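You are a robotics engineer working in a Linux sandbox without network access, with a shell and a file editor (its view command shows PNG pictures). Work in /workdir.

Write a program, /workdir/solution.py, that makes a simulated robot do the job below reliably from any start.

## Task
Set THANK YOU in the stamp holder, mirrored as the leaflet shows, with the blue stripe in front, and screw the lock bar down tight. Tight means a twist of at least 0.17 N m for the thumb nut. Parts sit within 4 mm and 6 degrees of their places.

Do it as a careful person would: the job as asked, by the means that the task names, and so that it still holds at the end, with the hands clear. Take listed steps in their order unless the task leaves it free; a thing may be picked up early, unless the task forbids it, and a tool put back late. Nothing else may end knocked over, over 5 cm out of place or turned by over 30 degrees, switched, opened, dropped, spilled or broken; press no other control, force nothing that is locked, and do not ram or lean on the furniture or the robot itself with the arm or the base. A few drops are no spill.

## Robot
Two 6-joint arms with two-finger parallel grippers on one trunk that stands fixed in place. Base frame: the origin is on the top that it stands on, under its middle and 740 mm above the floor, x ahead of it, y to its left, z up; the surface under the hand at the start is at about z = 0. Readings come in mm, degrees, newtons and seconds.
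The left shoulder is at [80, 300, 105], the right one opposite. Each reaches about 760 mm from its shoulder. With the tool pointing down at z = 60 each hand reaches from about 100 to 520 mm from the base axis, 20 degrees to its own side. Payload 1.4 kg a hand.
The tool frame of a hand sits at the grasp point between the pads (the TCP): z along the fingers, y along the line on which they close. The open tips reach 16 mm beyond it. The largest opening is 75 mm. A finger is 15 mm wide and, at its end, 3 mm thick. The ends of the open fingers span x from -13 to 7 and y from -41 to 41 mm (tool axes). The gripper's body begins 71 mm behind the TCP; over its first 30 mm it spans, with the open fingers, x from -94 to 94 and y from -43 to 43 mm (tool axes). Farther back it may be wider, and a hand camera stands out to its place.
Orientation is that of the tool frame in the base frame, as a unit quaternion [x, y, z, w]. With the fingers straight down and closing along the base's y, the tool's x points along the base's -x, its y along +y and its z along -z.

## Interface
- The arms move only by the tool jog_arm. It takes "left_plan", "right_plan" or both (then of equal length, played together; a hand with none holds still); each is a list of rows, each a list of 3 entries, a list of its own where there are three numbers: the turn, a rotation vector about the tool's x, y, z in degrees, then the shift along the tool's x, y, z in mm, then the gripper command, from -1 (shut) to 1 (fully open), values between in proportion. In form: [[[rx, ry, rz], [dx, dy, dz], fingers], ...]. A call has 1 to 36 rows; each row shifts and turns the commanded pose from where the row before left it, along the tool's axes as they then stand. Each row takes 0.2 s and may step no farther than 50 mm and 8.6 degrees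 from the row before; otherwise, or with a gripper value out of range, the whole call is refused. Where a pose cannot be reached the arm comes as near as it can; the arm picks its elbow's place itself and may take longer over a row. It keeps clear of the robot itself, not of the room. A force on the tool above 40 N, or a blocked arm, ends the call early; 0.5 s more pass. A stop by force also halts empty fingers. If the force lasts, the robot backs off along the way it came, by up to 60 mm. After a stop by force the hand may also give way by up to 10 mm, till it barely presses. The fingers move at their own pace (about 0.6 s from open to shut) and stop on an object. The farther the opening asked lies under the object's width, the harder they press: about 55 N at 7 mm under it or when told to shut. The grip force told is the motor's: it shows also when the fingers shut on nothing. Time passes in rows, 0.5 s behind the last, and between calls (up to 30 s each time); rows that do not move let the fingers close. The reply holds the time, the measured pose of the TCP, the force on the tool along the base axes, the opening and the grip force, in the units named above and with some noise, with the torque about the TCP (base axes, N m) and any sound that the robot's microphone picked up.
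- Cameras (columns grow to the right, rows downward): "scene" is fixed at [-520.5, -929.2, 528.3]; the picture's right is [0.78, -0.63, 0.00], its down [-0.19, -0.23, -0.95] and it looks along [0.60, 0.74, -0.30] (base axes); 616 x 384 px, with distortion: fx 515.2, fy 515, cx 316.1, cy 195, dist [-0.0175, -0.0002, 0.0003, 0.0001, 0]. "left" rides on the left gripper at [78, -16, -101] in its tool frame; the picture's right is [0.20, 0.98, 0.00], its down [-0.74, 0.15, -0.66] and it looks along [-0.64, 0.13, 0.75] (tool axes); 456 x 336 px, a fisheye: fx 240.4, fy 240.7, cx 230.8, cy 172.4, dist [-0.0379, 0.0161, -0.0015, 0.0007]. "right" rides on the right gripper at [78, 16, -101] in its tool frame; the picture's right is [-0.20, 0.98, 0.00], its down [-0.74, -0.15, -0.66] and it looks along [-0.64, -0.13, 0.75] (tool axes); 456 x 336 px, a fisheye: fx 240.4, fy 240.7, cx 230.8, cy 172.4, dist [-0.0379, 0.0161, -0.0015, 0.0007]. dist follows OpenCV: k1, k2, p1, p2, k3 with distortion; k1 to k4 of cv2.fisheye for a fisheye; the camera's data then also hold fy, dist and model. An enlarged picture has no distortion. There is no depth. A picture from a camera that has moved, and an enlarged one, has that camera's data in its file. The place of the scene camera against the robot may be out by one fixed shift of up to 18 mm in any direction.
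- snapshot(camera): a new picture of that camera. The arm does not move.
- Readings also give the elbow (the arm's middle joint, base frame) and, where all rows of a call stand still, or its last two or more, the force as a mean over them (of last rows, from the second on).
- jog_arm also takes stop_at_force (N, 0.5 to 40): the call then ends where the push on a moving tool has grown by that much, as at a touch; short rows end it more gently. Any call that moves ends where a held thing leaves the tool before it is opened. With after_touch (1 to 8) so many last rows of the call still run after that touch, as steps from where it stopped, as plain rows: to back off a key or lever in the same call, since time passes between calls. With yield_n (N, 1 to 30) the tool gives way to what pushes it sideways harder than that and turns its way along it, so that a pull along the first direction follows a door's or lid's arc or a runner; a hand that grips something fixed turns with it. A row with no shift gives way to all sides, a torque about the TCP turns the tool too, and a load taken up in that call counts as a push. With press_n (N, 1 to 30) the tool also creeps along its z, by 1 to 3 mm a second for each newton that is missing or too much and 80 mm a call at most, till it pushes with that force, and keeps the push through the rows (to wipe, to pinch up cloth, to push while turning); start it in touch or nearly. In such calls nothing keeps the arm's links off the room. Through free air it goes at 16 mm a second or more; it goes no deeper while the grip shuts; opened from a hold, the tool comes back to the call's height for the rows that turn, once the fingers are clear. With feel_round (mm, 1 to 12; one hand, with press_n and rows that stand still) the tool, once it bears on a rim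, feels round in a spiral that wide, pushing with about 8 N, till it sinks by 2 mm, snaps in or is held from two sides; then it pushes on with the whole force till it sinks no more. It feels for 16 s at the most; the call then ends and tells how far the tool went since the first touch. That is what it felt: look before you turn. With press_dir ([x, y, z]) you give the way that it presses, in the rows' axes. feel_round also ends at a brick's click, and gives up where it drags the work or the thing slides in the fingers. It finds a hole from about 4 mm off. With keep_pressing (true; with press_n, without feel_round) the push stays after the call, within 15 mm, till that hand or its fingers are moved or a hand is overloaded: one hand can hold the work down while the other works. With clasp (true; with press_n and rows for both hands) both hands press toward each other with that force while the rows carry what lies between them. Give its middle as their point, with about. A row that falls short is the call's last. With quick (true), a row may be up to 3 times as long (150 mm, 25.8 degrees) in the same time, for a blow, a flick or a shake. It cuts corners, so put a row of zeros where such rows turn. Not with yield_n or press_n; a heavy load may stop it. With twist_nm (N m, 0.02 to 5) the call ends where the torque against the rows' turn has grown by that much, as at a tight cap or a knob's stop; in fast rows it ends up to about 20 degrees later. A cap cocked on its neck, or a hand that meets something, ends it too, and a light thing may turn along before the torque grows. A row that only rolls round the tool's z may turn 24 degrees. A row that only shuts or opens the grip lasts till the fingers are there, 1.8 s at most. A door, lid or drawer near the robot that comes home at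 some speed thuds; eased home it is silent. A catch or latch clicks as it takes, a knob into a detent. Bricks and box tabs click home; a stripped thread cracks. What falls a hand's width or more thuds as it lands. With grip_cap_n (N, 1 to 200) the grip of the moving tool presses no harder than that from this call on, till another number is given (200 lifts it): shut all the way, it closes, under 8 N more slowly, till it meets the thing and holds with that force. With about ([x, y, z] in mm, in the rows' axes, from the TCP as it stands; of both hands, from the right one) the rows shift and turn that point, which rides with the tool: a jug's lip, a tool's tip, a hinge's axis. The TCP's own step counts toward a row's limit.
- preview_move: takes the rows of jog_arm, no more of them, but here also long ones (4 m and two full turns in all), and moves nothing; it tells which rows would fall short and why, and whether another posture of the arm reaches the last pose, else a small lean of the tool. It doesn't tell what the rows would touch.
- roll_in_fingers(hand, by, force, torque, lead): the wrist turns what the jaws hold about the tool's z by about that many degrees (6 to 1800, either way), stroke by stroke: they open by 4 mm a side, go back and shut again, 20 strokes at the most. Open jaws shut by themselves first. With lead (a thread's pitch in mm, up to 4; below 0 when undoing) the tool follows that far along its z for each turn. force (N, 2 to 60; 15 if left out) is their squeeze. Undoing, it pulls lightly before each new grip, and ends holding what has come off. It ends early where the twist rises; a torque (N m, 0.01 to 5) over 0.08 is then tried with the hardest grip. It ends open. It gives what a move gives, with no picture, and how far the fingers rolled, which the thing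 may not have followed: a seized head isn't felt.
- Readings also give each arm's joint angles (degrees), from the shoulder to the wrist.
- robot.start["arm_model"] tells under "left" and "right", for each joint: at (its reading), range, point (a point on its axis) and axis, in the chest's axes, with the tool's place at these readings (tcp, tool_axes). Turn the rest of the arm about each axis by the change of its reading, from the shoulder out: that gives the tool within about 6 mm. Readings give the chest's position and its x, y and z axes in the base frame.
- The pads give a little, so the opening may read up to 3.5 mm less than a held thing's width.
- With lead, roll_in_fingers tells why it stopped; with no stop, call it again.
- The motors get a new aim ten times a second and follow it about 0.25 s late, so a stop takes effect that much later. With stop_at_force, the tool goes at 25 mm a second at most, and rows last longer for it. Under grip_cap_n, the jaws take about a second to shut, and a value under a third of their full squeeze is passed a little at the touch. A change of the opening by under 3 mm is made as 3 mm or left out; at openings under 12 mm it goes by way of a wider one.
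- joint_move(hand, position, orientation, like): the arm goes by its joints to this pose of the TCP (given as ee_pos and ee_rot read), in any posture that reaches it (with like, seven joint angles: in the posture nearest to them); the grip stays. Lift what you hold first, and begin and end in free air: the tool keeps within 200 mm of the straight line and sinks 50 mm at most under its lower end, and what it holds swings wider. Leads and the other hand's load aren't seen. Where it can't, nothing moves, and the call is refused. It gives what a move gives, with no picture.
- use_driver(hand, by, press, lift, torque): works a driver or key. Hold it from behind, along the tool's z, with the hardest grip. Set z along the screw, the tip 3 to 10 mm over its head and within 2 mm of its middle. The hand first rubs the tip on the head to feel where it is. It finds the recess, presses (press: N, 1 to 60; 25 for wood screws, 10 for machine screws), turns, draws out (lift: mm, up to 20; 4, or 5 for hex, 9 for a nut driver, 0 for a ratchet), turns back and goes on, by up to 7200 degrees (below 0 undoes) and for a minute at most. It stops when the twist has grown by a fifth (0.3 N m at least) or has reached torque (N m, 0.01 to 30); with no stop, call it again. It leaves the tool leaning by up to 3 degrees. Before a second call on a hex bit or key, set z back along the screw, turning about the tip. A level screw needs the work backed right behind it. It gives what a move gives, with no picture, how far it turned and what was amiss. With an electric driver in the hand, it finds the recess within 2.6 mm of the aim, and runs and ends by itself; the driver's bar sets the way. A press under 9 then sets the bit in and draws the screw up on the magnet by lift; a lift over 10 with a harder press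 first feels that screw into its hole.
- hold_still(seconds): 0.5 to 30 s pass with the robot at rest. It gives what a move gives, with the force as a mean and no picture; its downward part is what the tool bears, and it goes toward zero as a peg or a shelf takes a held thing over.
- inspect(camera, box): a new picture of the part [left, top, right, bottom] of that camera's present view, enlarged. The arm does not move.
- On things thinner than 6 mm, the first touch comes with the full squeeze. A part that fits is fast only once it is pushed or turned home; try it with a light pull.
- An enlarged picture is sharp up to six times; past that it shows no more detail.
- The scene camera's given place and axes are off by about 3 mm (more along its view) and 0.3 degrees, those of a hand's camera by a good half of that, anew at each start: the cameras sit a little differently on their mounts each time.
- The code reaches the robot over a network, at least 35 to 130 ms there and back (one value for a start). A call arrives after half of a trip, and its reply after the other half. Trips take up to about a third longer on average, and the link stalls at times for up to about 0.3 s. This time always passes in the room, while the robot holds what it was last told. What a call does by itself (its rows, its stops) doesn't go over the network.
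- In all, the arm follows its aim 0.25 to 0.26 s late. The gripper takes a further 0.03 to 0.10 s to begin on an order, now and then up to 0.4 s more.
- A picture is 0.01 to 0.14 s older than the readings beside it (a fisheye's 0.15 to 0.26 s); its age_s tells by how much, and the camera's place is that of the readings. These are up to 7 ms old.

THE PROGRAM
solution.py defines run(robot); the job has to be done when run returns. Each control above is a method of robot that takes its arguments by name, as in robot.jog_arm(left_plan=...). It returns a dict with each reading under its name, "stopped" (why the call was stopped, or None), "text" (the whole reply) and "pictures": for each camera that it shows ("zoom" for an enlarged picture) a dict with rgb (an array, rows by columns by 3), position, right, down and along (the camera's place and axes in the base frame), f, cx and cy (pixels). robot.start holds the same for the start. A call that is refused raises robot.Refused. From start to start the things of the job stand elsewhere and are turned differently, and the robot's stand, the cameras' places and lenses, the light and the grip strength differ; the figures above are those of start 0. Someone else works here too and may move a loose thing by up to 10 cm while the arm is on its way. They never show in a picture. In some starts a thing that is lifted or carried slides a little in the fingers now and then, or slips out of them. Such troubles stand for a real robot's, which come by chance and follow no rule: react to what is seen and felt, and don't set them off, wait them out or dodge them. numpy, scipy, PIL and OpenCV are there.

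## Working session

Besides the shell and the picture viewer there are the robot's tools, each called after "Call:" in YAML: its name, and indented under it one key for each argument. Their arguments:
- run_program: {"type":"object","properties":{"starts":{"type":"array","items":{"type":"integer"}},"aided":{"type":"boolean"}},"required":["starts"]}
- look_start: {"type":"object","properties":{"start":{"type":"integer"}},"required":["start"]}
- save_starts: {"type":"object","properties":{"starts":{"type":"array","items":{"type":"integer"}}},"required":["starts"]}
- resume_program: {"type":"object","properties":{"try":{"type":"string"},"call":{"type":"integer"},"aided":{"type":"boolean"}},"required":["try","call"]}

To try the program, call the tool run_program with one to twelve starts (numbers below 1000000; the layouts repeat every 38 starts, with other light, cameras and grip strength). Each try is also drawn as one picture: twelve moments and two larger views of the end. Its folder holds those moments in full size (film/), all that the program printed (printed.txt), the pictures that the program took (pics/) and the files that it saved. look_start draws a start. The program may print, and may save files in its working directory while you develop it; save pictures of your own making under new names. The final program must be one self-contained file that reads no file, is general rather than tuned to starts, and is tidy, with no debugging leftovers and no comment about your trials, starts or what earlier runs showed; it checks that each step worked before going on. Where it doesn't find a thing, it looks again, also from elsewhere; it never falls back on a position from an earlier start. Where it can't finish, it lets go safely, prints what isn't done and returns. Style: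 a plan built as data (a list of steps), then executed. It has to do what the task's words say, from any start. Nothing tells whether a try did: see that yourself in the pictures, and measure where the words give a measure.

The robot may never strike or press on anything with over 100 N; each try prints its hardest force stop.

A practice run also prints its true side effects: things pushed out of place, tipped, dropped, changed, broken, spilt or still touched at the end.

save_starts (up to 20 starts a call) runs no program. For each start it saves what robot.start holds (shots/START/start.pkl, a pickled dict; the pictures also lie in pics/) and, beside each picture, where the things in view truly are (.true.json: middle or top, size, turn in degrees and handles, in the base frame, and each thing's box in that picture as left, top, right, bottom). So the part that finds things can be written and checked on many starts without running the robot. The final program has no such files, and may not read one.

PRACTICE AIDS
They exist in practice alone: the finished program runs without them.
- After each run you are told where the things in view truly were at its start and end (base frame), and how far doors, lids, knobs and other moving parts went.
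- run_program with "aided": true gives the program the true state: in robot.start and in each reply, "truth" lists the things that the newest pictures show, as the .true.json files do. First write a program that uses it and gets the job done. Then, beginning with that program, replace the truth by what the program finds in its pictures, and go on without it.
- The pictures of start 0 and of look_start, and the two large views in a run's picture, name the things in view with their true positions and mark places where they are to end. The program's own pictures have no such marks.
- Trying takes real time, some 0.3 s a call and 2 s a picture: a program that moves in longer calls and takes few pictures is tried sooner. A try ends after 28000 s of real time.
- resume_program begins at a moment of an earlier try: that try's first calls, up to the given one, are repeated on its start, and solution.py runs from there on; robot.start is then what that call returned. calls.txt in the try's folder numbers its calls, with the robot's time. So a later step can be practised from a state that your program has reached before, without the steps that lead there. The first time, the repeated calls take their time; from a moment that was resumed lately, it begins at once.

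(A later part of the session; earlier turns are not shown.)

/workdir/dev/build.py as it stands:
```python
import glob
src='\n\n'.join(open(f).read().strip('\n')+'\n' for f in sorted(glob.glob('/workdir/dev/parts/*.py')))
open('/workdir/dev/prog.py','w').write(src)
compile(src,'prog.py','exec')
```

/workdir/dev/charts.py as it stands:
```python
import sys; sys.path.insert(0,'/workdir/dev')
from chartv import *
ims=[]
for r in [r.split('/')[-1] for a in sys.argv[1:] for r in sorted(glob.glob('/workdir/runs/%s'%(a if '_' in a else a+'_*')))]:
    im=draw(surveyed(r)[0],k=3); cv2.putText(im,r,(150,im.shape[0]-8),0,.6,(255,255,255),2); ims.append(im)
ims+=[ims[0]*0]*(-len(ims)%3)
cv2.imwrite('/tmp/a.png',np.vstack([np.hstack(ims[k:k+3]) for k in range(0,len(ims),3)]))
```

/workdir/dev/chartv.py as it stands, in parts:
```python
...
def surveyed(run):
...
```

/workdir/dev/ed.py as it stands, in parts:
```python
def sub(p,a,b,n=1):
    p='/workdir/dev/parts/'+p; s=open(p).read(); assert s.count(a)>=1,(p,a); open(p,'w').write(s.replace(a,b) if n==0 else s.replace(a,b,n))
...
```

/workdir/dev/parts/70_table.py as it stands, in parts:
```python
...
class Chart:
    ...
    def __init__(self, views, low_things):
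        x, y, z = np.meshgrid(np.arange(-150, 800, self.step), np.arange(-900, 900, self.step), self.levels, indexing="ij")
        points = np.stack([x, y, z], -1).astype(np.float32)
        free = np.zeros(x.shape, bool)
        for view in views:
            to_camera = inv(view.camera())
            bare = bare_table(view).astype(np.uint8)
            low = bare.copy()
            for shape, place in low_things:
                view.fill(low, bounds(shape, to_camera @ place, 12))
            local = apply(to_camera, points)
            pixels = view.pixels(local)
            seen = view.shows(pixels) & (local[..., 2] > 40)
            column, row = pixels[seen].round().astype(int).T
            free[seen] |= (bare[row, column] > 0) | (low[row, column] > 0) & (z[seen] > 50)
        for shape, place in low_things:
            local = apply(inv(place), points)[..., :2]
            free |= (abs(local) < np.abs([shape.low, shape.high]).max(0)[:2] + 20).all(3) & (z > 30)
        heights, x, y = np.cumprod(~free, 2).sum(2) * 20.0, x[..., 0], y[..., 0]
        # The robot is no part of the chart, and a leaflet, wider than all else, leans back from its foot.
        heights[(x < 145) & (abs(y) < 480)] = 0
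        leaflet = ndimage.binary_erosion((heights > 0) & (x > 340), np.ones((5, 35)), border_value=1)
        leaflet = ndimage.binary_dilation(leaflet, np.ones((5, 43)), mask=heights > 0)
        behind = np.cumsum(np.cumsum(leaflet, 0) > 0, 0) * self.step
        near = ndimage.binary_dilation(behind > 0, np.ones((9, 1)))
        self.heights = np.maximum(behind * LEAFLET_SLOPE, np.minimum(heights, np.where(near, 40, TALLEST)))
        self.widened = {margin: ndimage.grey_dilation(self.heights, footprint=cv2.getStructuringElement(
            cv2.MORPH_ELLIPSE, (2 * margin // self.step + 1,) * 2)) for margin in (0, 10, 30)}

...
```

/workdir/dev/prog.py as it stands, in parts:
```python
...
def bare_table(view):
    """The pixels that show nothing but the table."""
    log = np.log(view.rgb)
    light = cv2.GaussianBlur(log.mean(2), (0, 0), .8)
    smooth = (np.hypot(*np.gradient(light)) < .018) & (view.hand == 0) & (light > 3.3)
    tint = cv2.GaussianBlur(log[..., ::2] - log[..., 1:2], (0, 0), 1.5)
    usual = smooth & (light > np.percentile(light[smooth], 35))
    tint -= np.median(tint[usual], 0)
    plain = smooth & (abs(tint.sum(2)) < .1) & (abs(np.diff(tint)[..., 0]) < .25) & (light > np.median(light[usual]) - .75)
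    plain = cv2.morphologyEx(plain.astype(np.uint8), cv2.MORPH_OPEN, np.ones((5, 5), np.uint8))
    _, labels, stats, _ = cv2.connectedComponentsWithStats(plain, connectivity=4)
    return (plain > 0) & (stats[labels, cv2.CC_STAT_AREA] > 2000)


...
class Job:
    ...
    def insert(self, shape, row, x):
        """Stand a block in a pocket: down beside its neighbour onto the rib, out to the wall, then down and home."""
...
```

View /tmp/a.png

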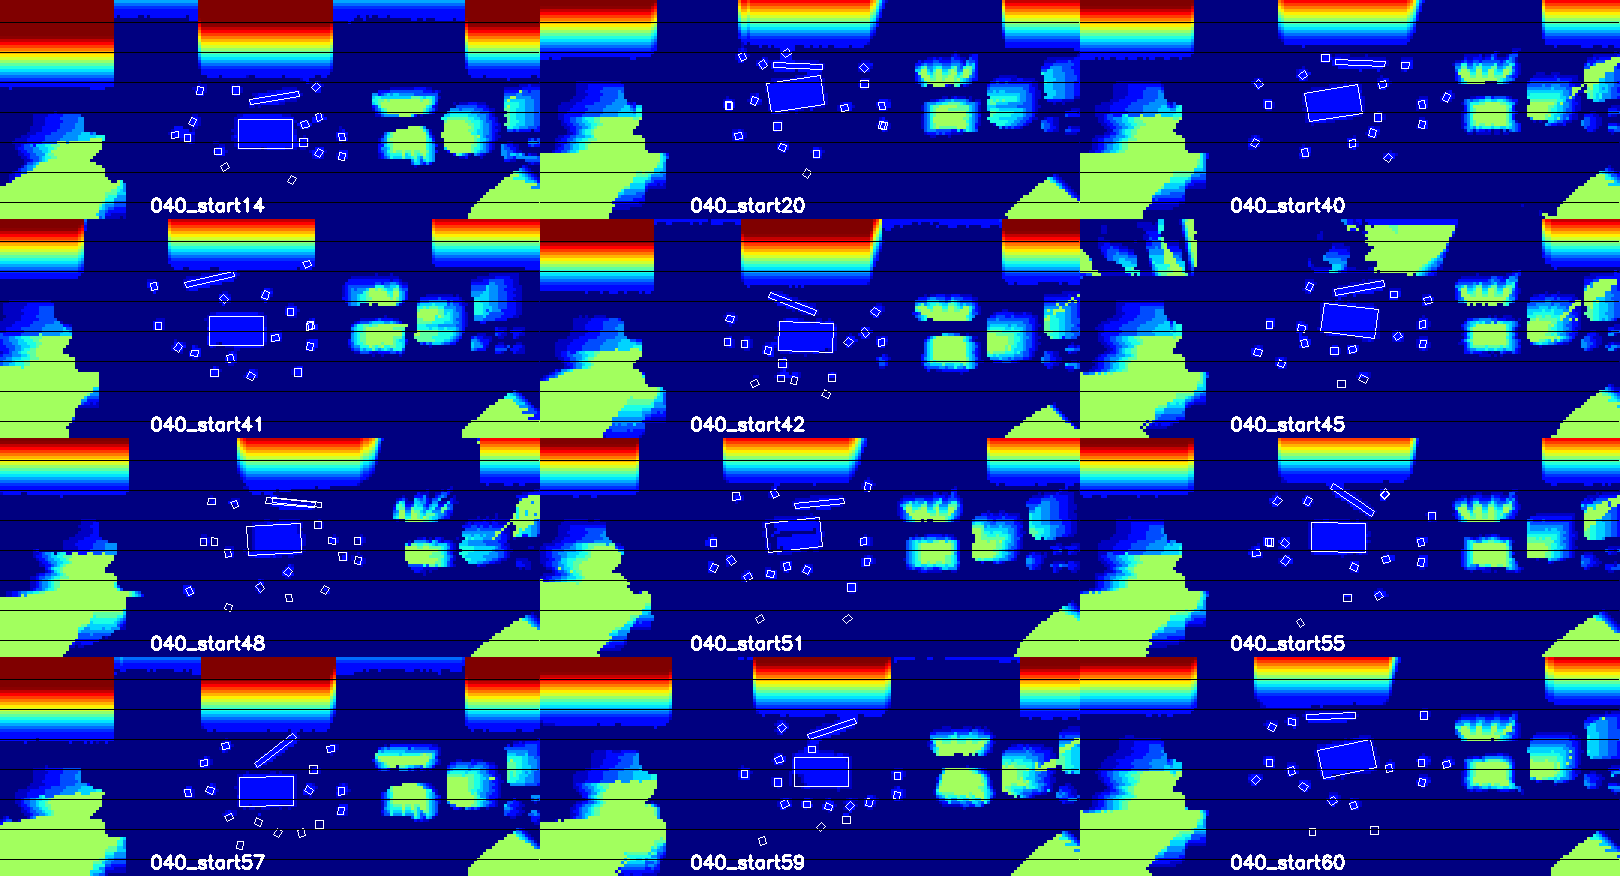

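```bash
cd /workdir && cat > dev/barev.py <<'E'
import sys; sys.path.insert(0,'/workdir/dev')
from chartv import *
run=sys.argv[1]; idx=[int(a) for a in sys.argv[2:]]
j,views,low=surveyed(run); ims=[]
for k in idx:
    v=views[k]; im=v.picture['rgb'][...,::-1].copy(); b=P.bare_table(v)
    o=im.copy(); o[b]=(o[b]*.6+np.array([0,100,0])*.9).clip(0,255); ims.append(np.vstack([im,o]))
cv2.imwrite('/tmp/a.png',np.hstack(ims))
E
python dev/barev.py 040_start45 0 2 3 10
```

```text
(no output)
```

View /tmp/a.png

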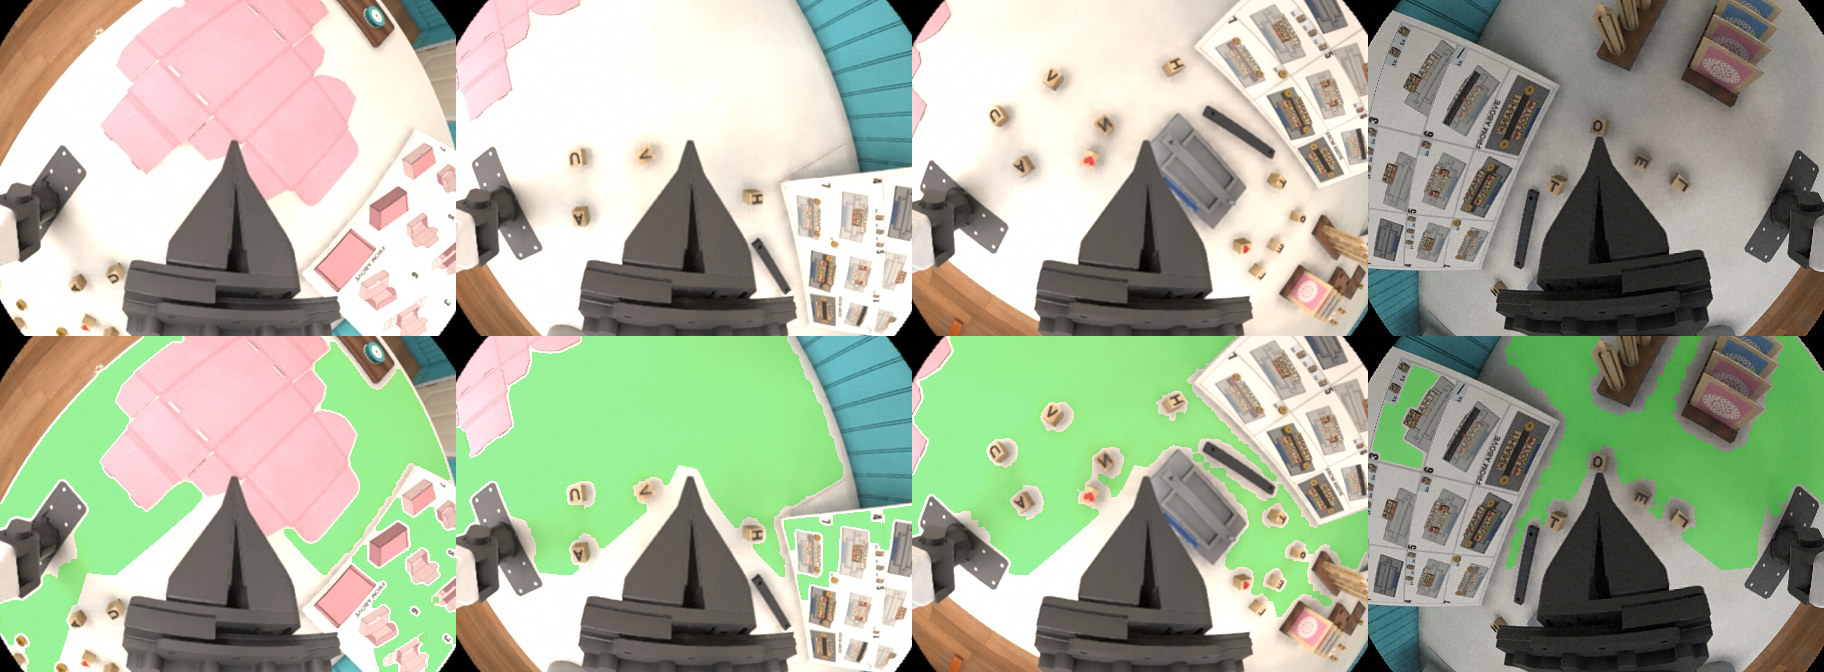

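```bash
cd /workdir && cat dev/ed.py && python - <<'E'
import sys; sys.path.insert(0,'dev')
from ed import *
sub('40_find','''    _, labels, stats, _ = cv2.connectedComponentsWithStats(plain, connectivity=4)
    return (plain > 0) & (stats[labels, cv2.CC_STAT_AREA] > 2000)''','''    wide = ndimage.distance_transform_edt(np.pad(plain, 1))[1:-1, 1:-1] > 19
    return ndimage.binary_propagation(wide, mask=plain > 0)''')
E
python dev/build.py && timeout 550 python dev/charts.py 040 039 && echo ok
```

```text
def sub(p,a,b,n=1):
    p='/workdir/dev/parts/'+p; s=open(p).read(); assert s.count(a)>=1,(p,a); open(p,'w').write(s.replace(a,b) if n==0 else s.replace(a,b,n))
def between(p,a,b,new):
    p='/workdir/dev/parts/'+p; s=open(p).read(); i=s.index(a); j=s.index(b,i) if b else len(s); open(p,'w').write(s[:i]+new+s[j:])
okTraceback (most recent call last):
  File "<stdin>", line 3, in <module>
  File "/workdir/dev/ed.py", line 2, in sub
    p='/workdir/dev/parts/'+p; s=open(p).read(); assert s.count(a)>=1,(p,a); open(p,'w').write(s.replace(a,b) if n==0 else s.replace(a,b,n))
                                 ~~~~^^^
FileNotFoundError: [Errno 2] No such file or directory: '/workdir/dev/parts/40_find'
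```

View /tmp/a.png

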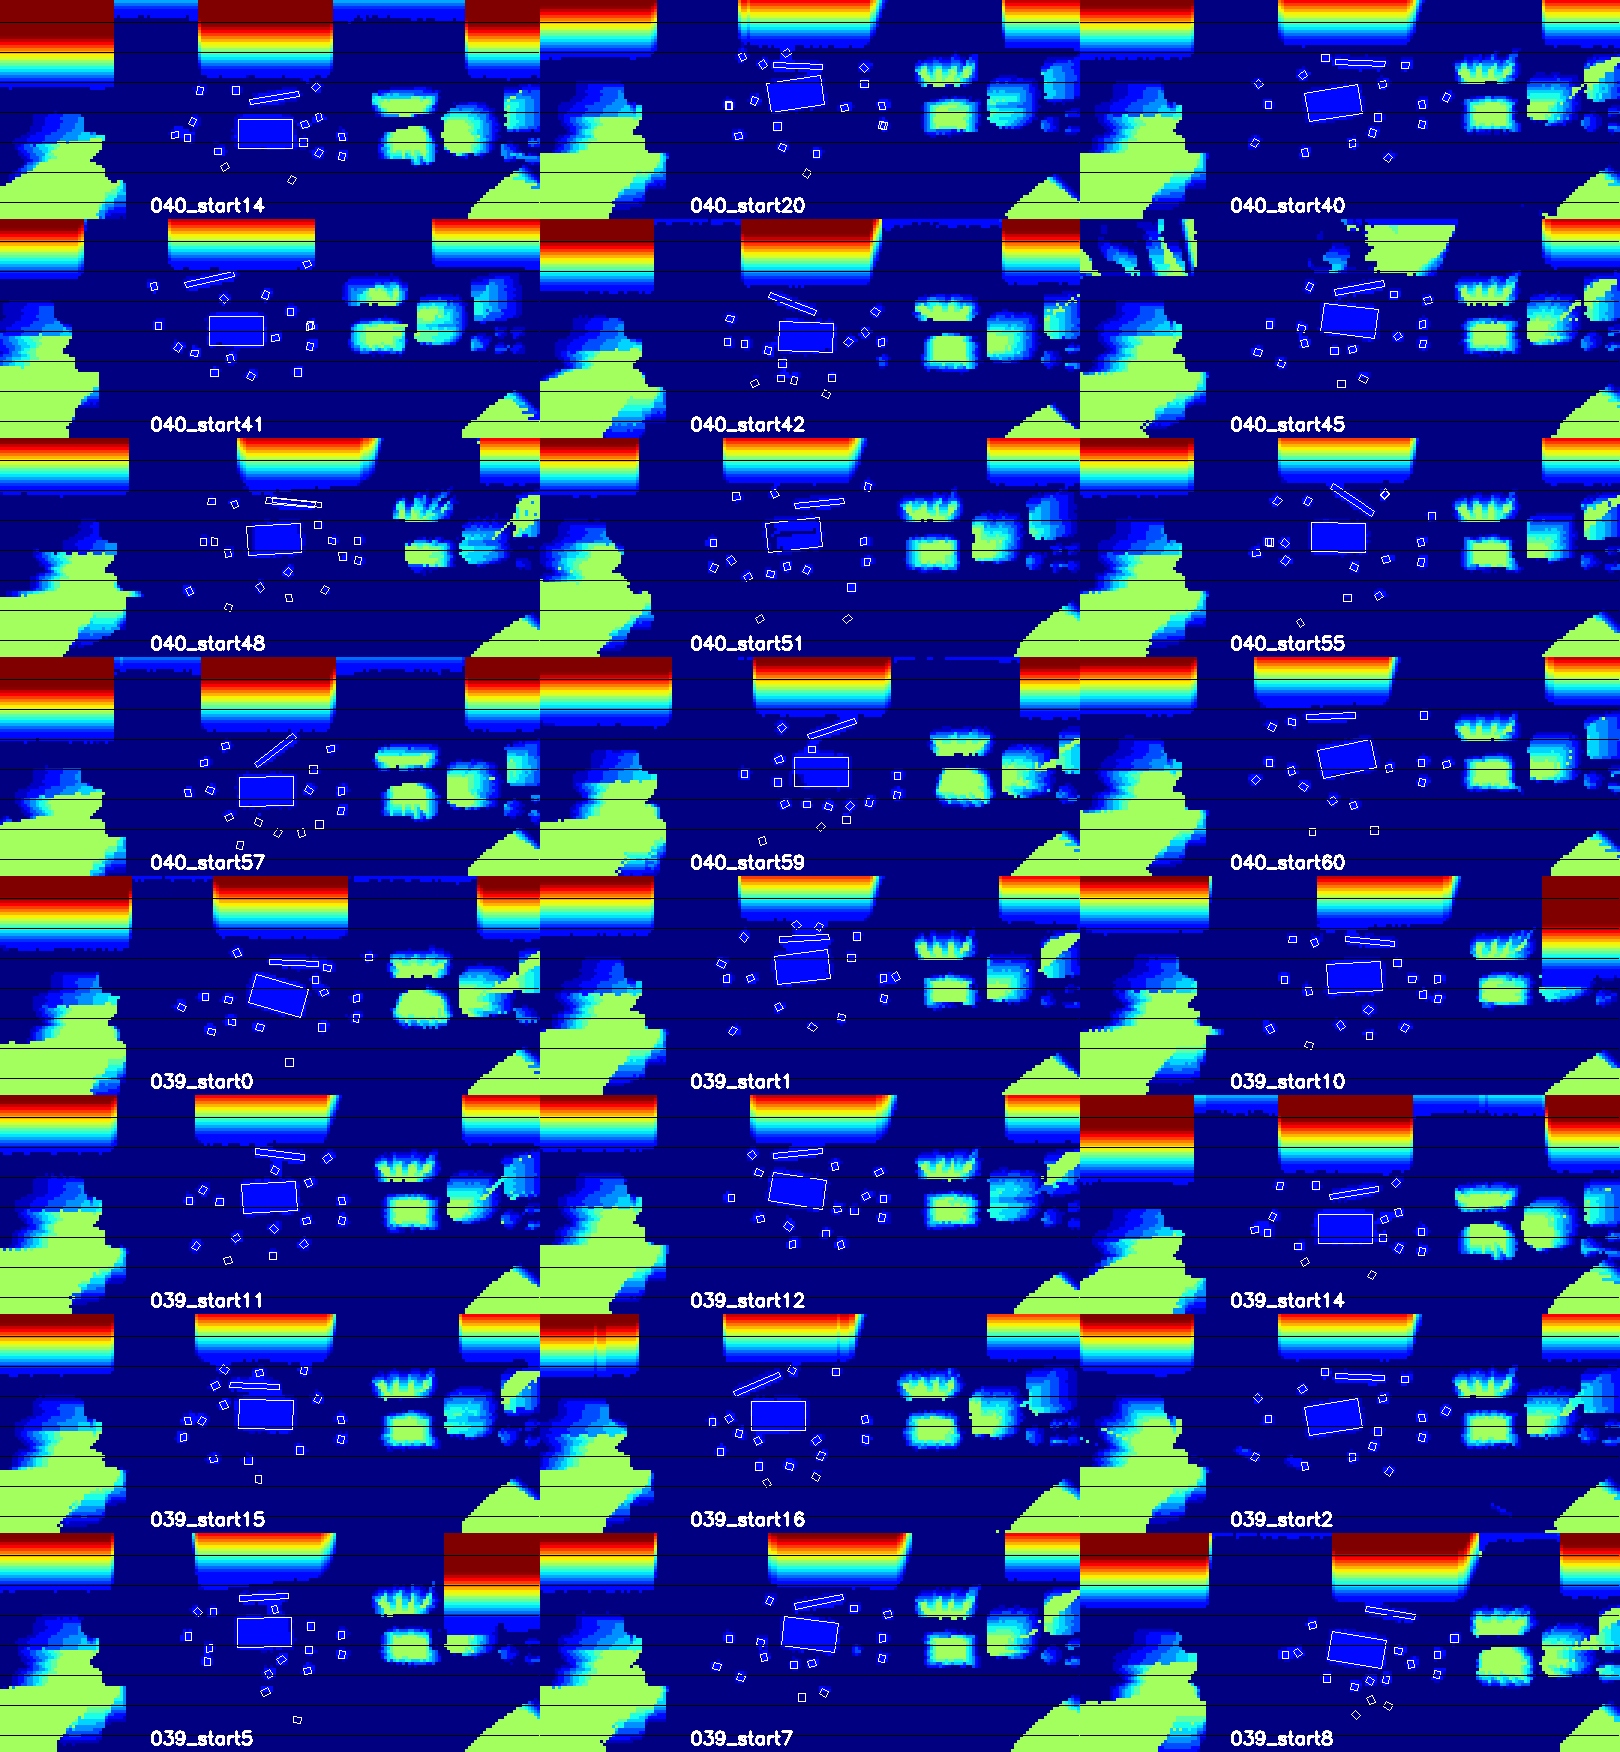

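```bash
cd /workdir && python - <<'E'
import sys; sys.path.insert(0,'dev')
from ed import *
sub('40_find.py','''    _, labels, stats, _ = cv2.connectedComponentsWithStats(plain, connectivity=4)
    return (plain > 0) & (stats[labels, cv2.CC_STAT_AREA] > 2000)''','''    wide = ndimage.distance_transform_edt(np.pad(plain, 1))[1:-1, 1:-1] > 19
    return ndimage.binary_propagation(wide, mask=plain > 0)''')
sub('70_table.py','(x > 340)','(x > 430)')
E
python dev/build.py && sed -i 's/k=3); cv2.putText(im,r,(150,im.shape\[0\]-8),0,.6/k=2); cv2.putText(im,r,(100,im.shape[0]-8),0,.45/; s/len(ims)%3/len(ims)%4/; s/ims\[k:k+3\]/ims[k:k+4]/; s/len(ims),3)/len(ims),4)/' dev/charts.py && timeout 550 python dev/charts.py 040 039 && echo ok
```

```text
ok
```

View /tmp/a.png

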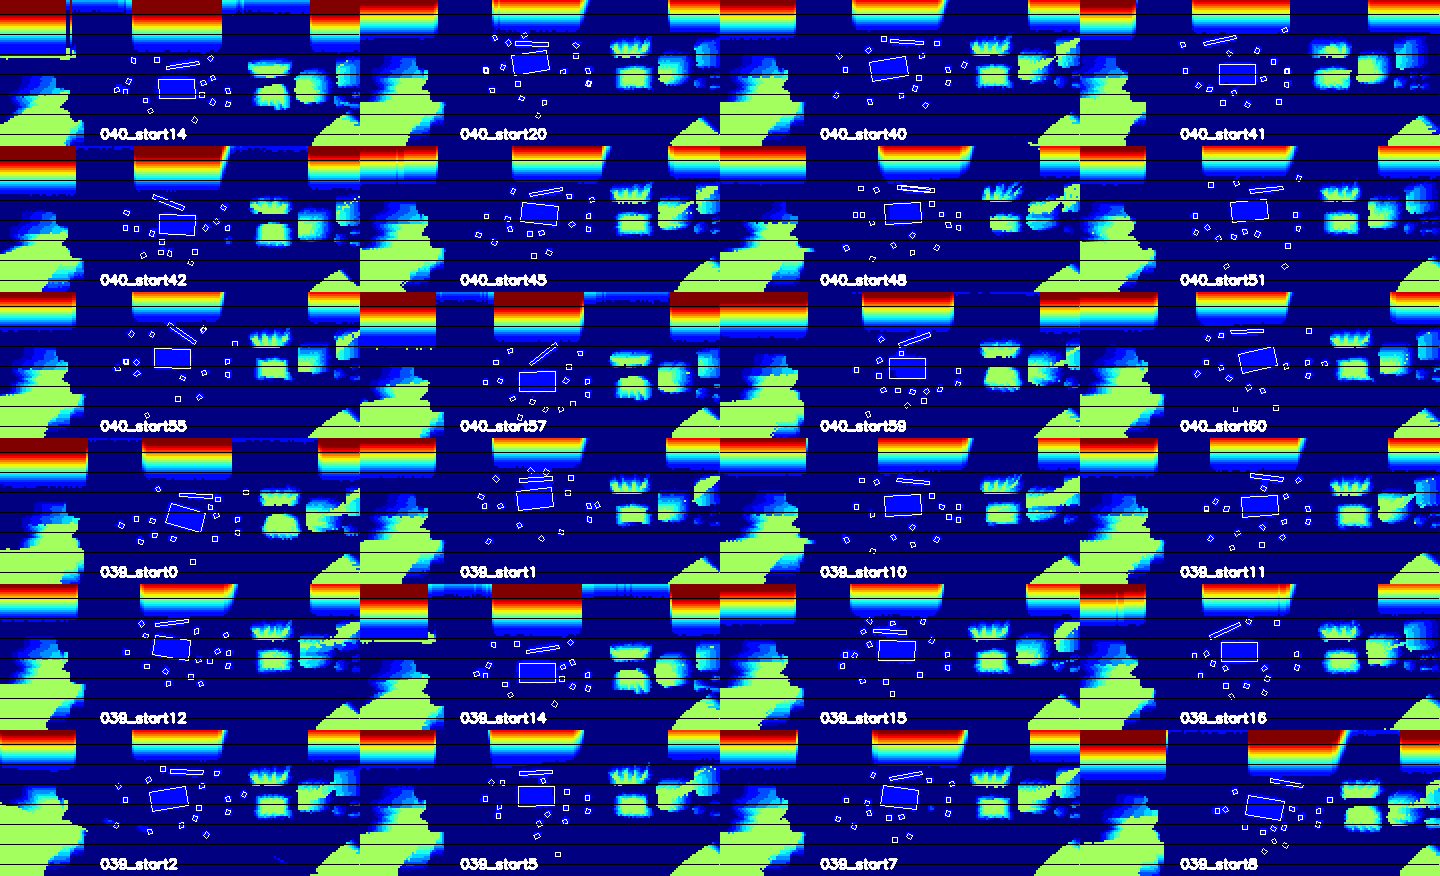

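```bash
cd /workdir && python - <<'E'
import sys; sys.path.insert(0,'dev')
from ed import *
sub('70_table.py','(x > 430)','(x > 400)')
E
python dev/build.py && timeout 550 python dev/charts.py 039_start5 039_start10 039_start14 040_start57 && cp dev/wrapper.py solution.py && cp dev/prog.py dev/versions/v042.py; cat solution.py; cat dev/brief.sh
```

```text
import sys; sys.path.insert(0,'/workdir/dev')
import prog, tracer
run=tracer.traced(prog,None)
F='^ *[0-9]+ +[0-9]+ +(holder|load|at|measure|slid|find_holder|twist|part|took|blocks|stroke)'
for d in "$@"; do echo "#### $d"; grep -v -E "$F" $d/out.txt | grep -E "RECOVER|NOT|^[a-z]|#|worked|CRAMP|SEARCH|blocked" | grep -v RECOVER | cut -c1-130 | uniq | head -${N:-14}; done
```

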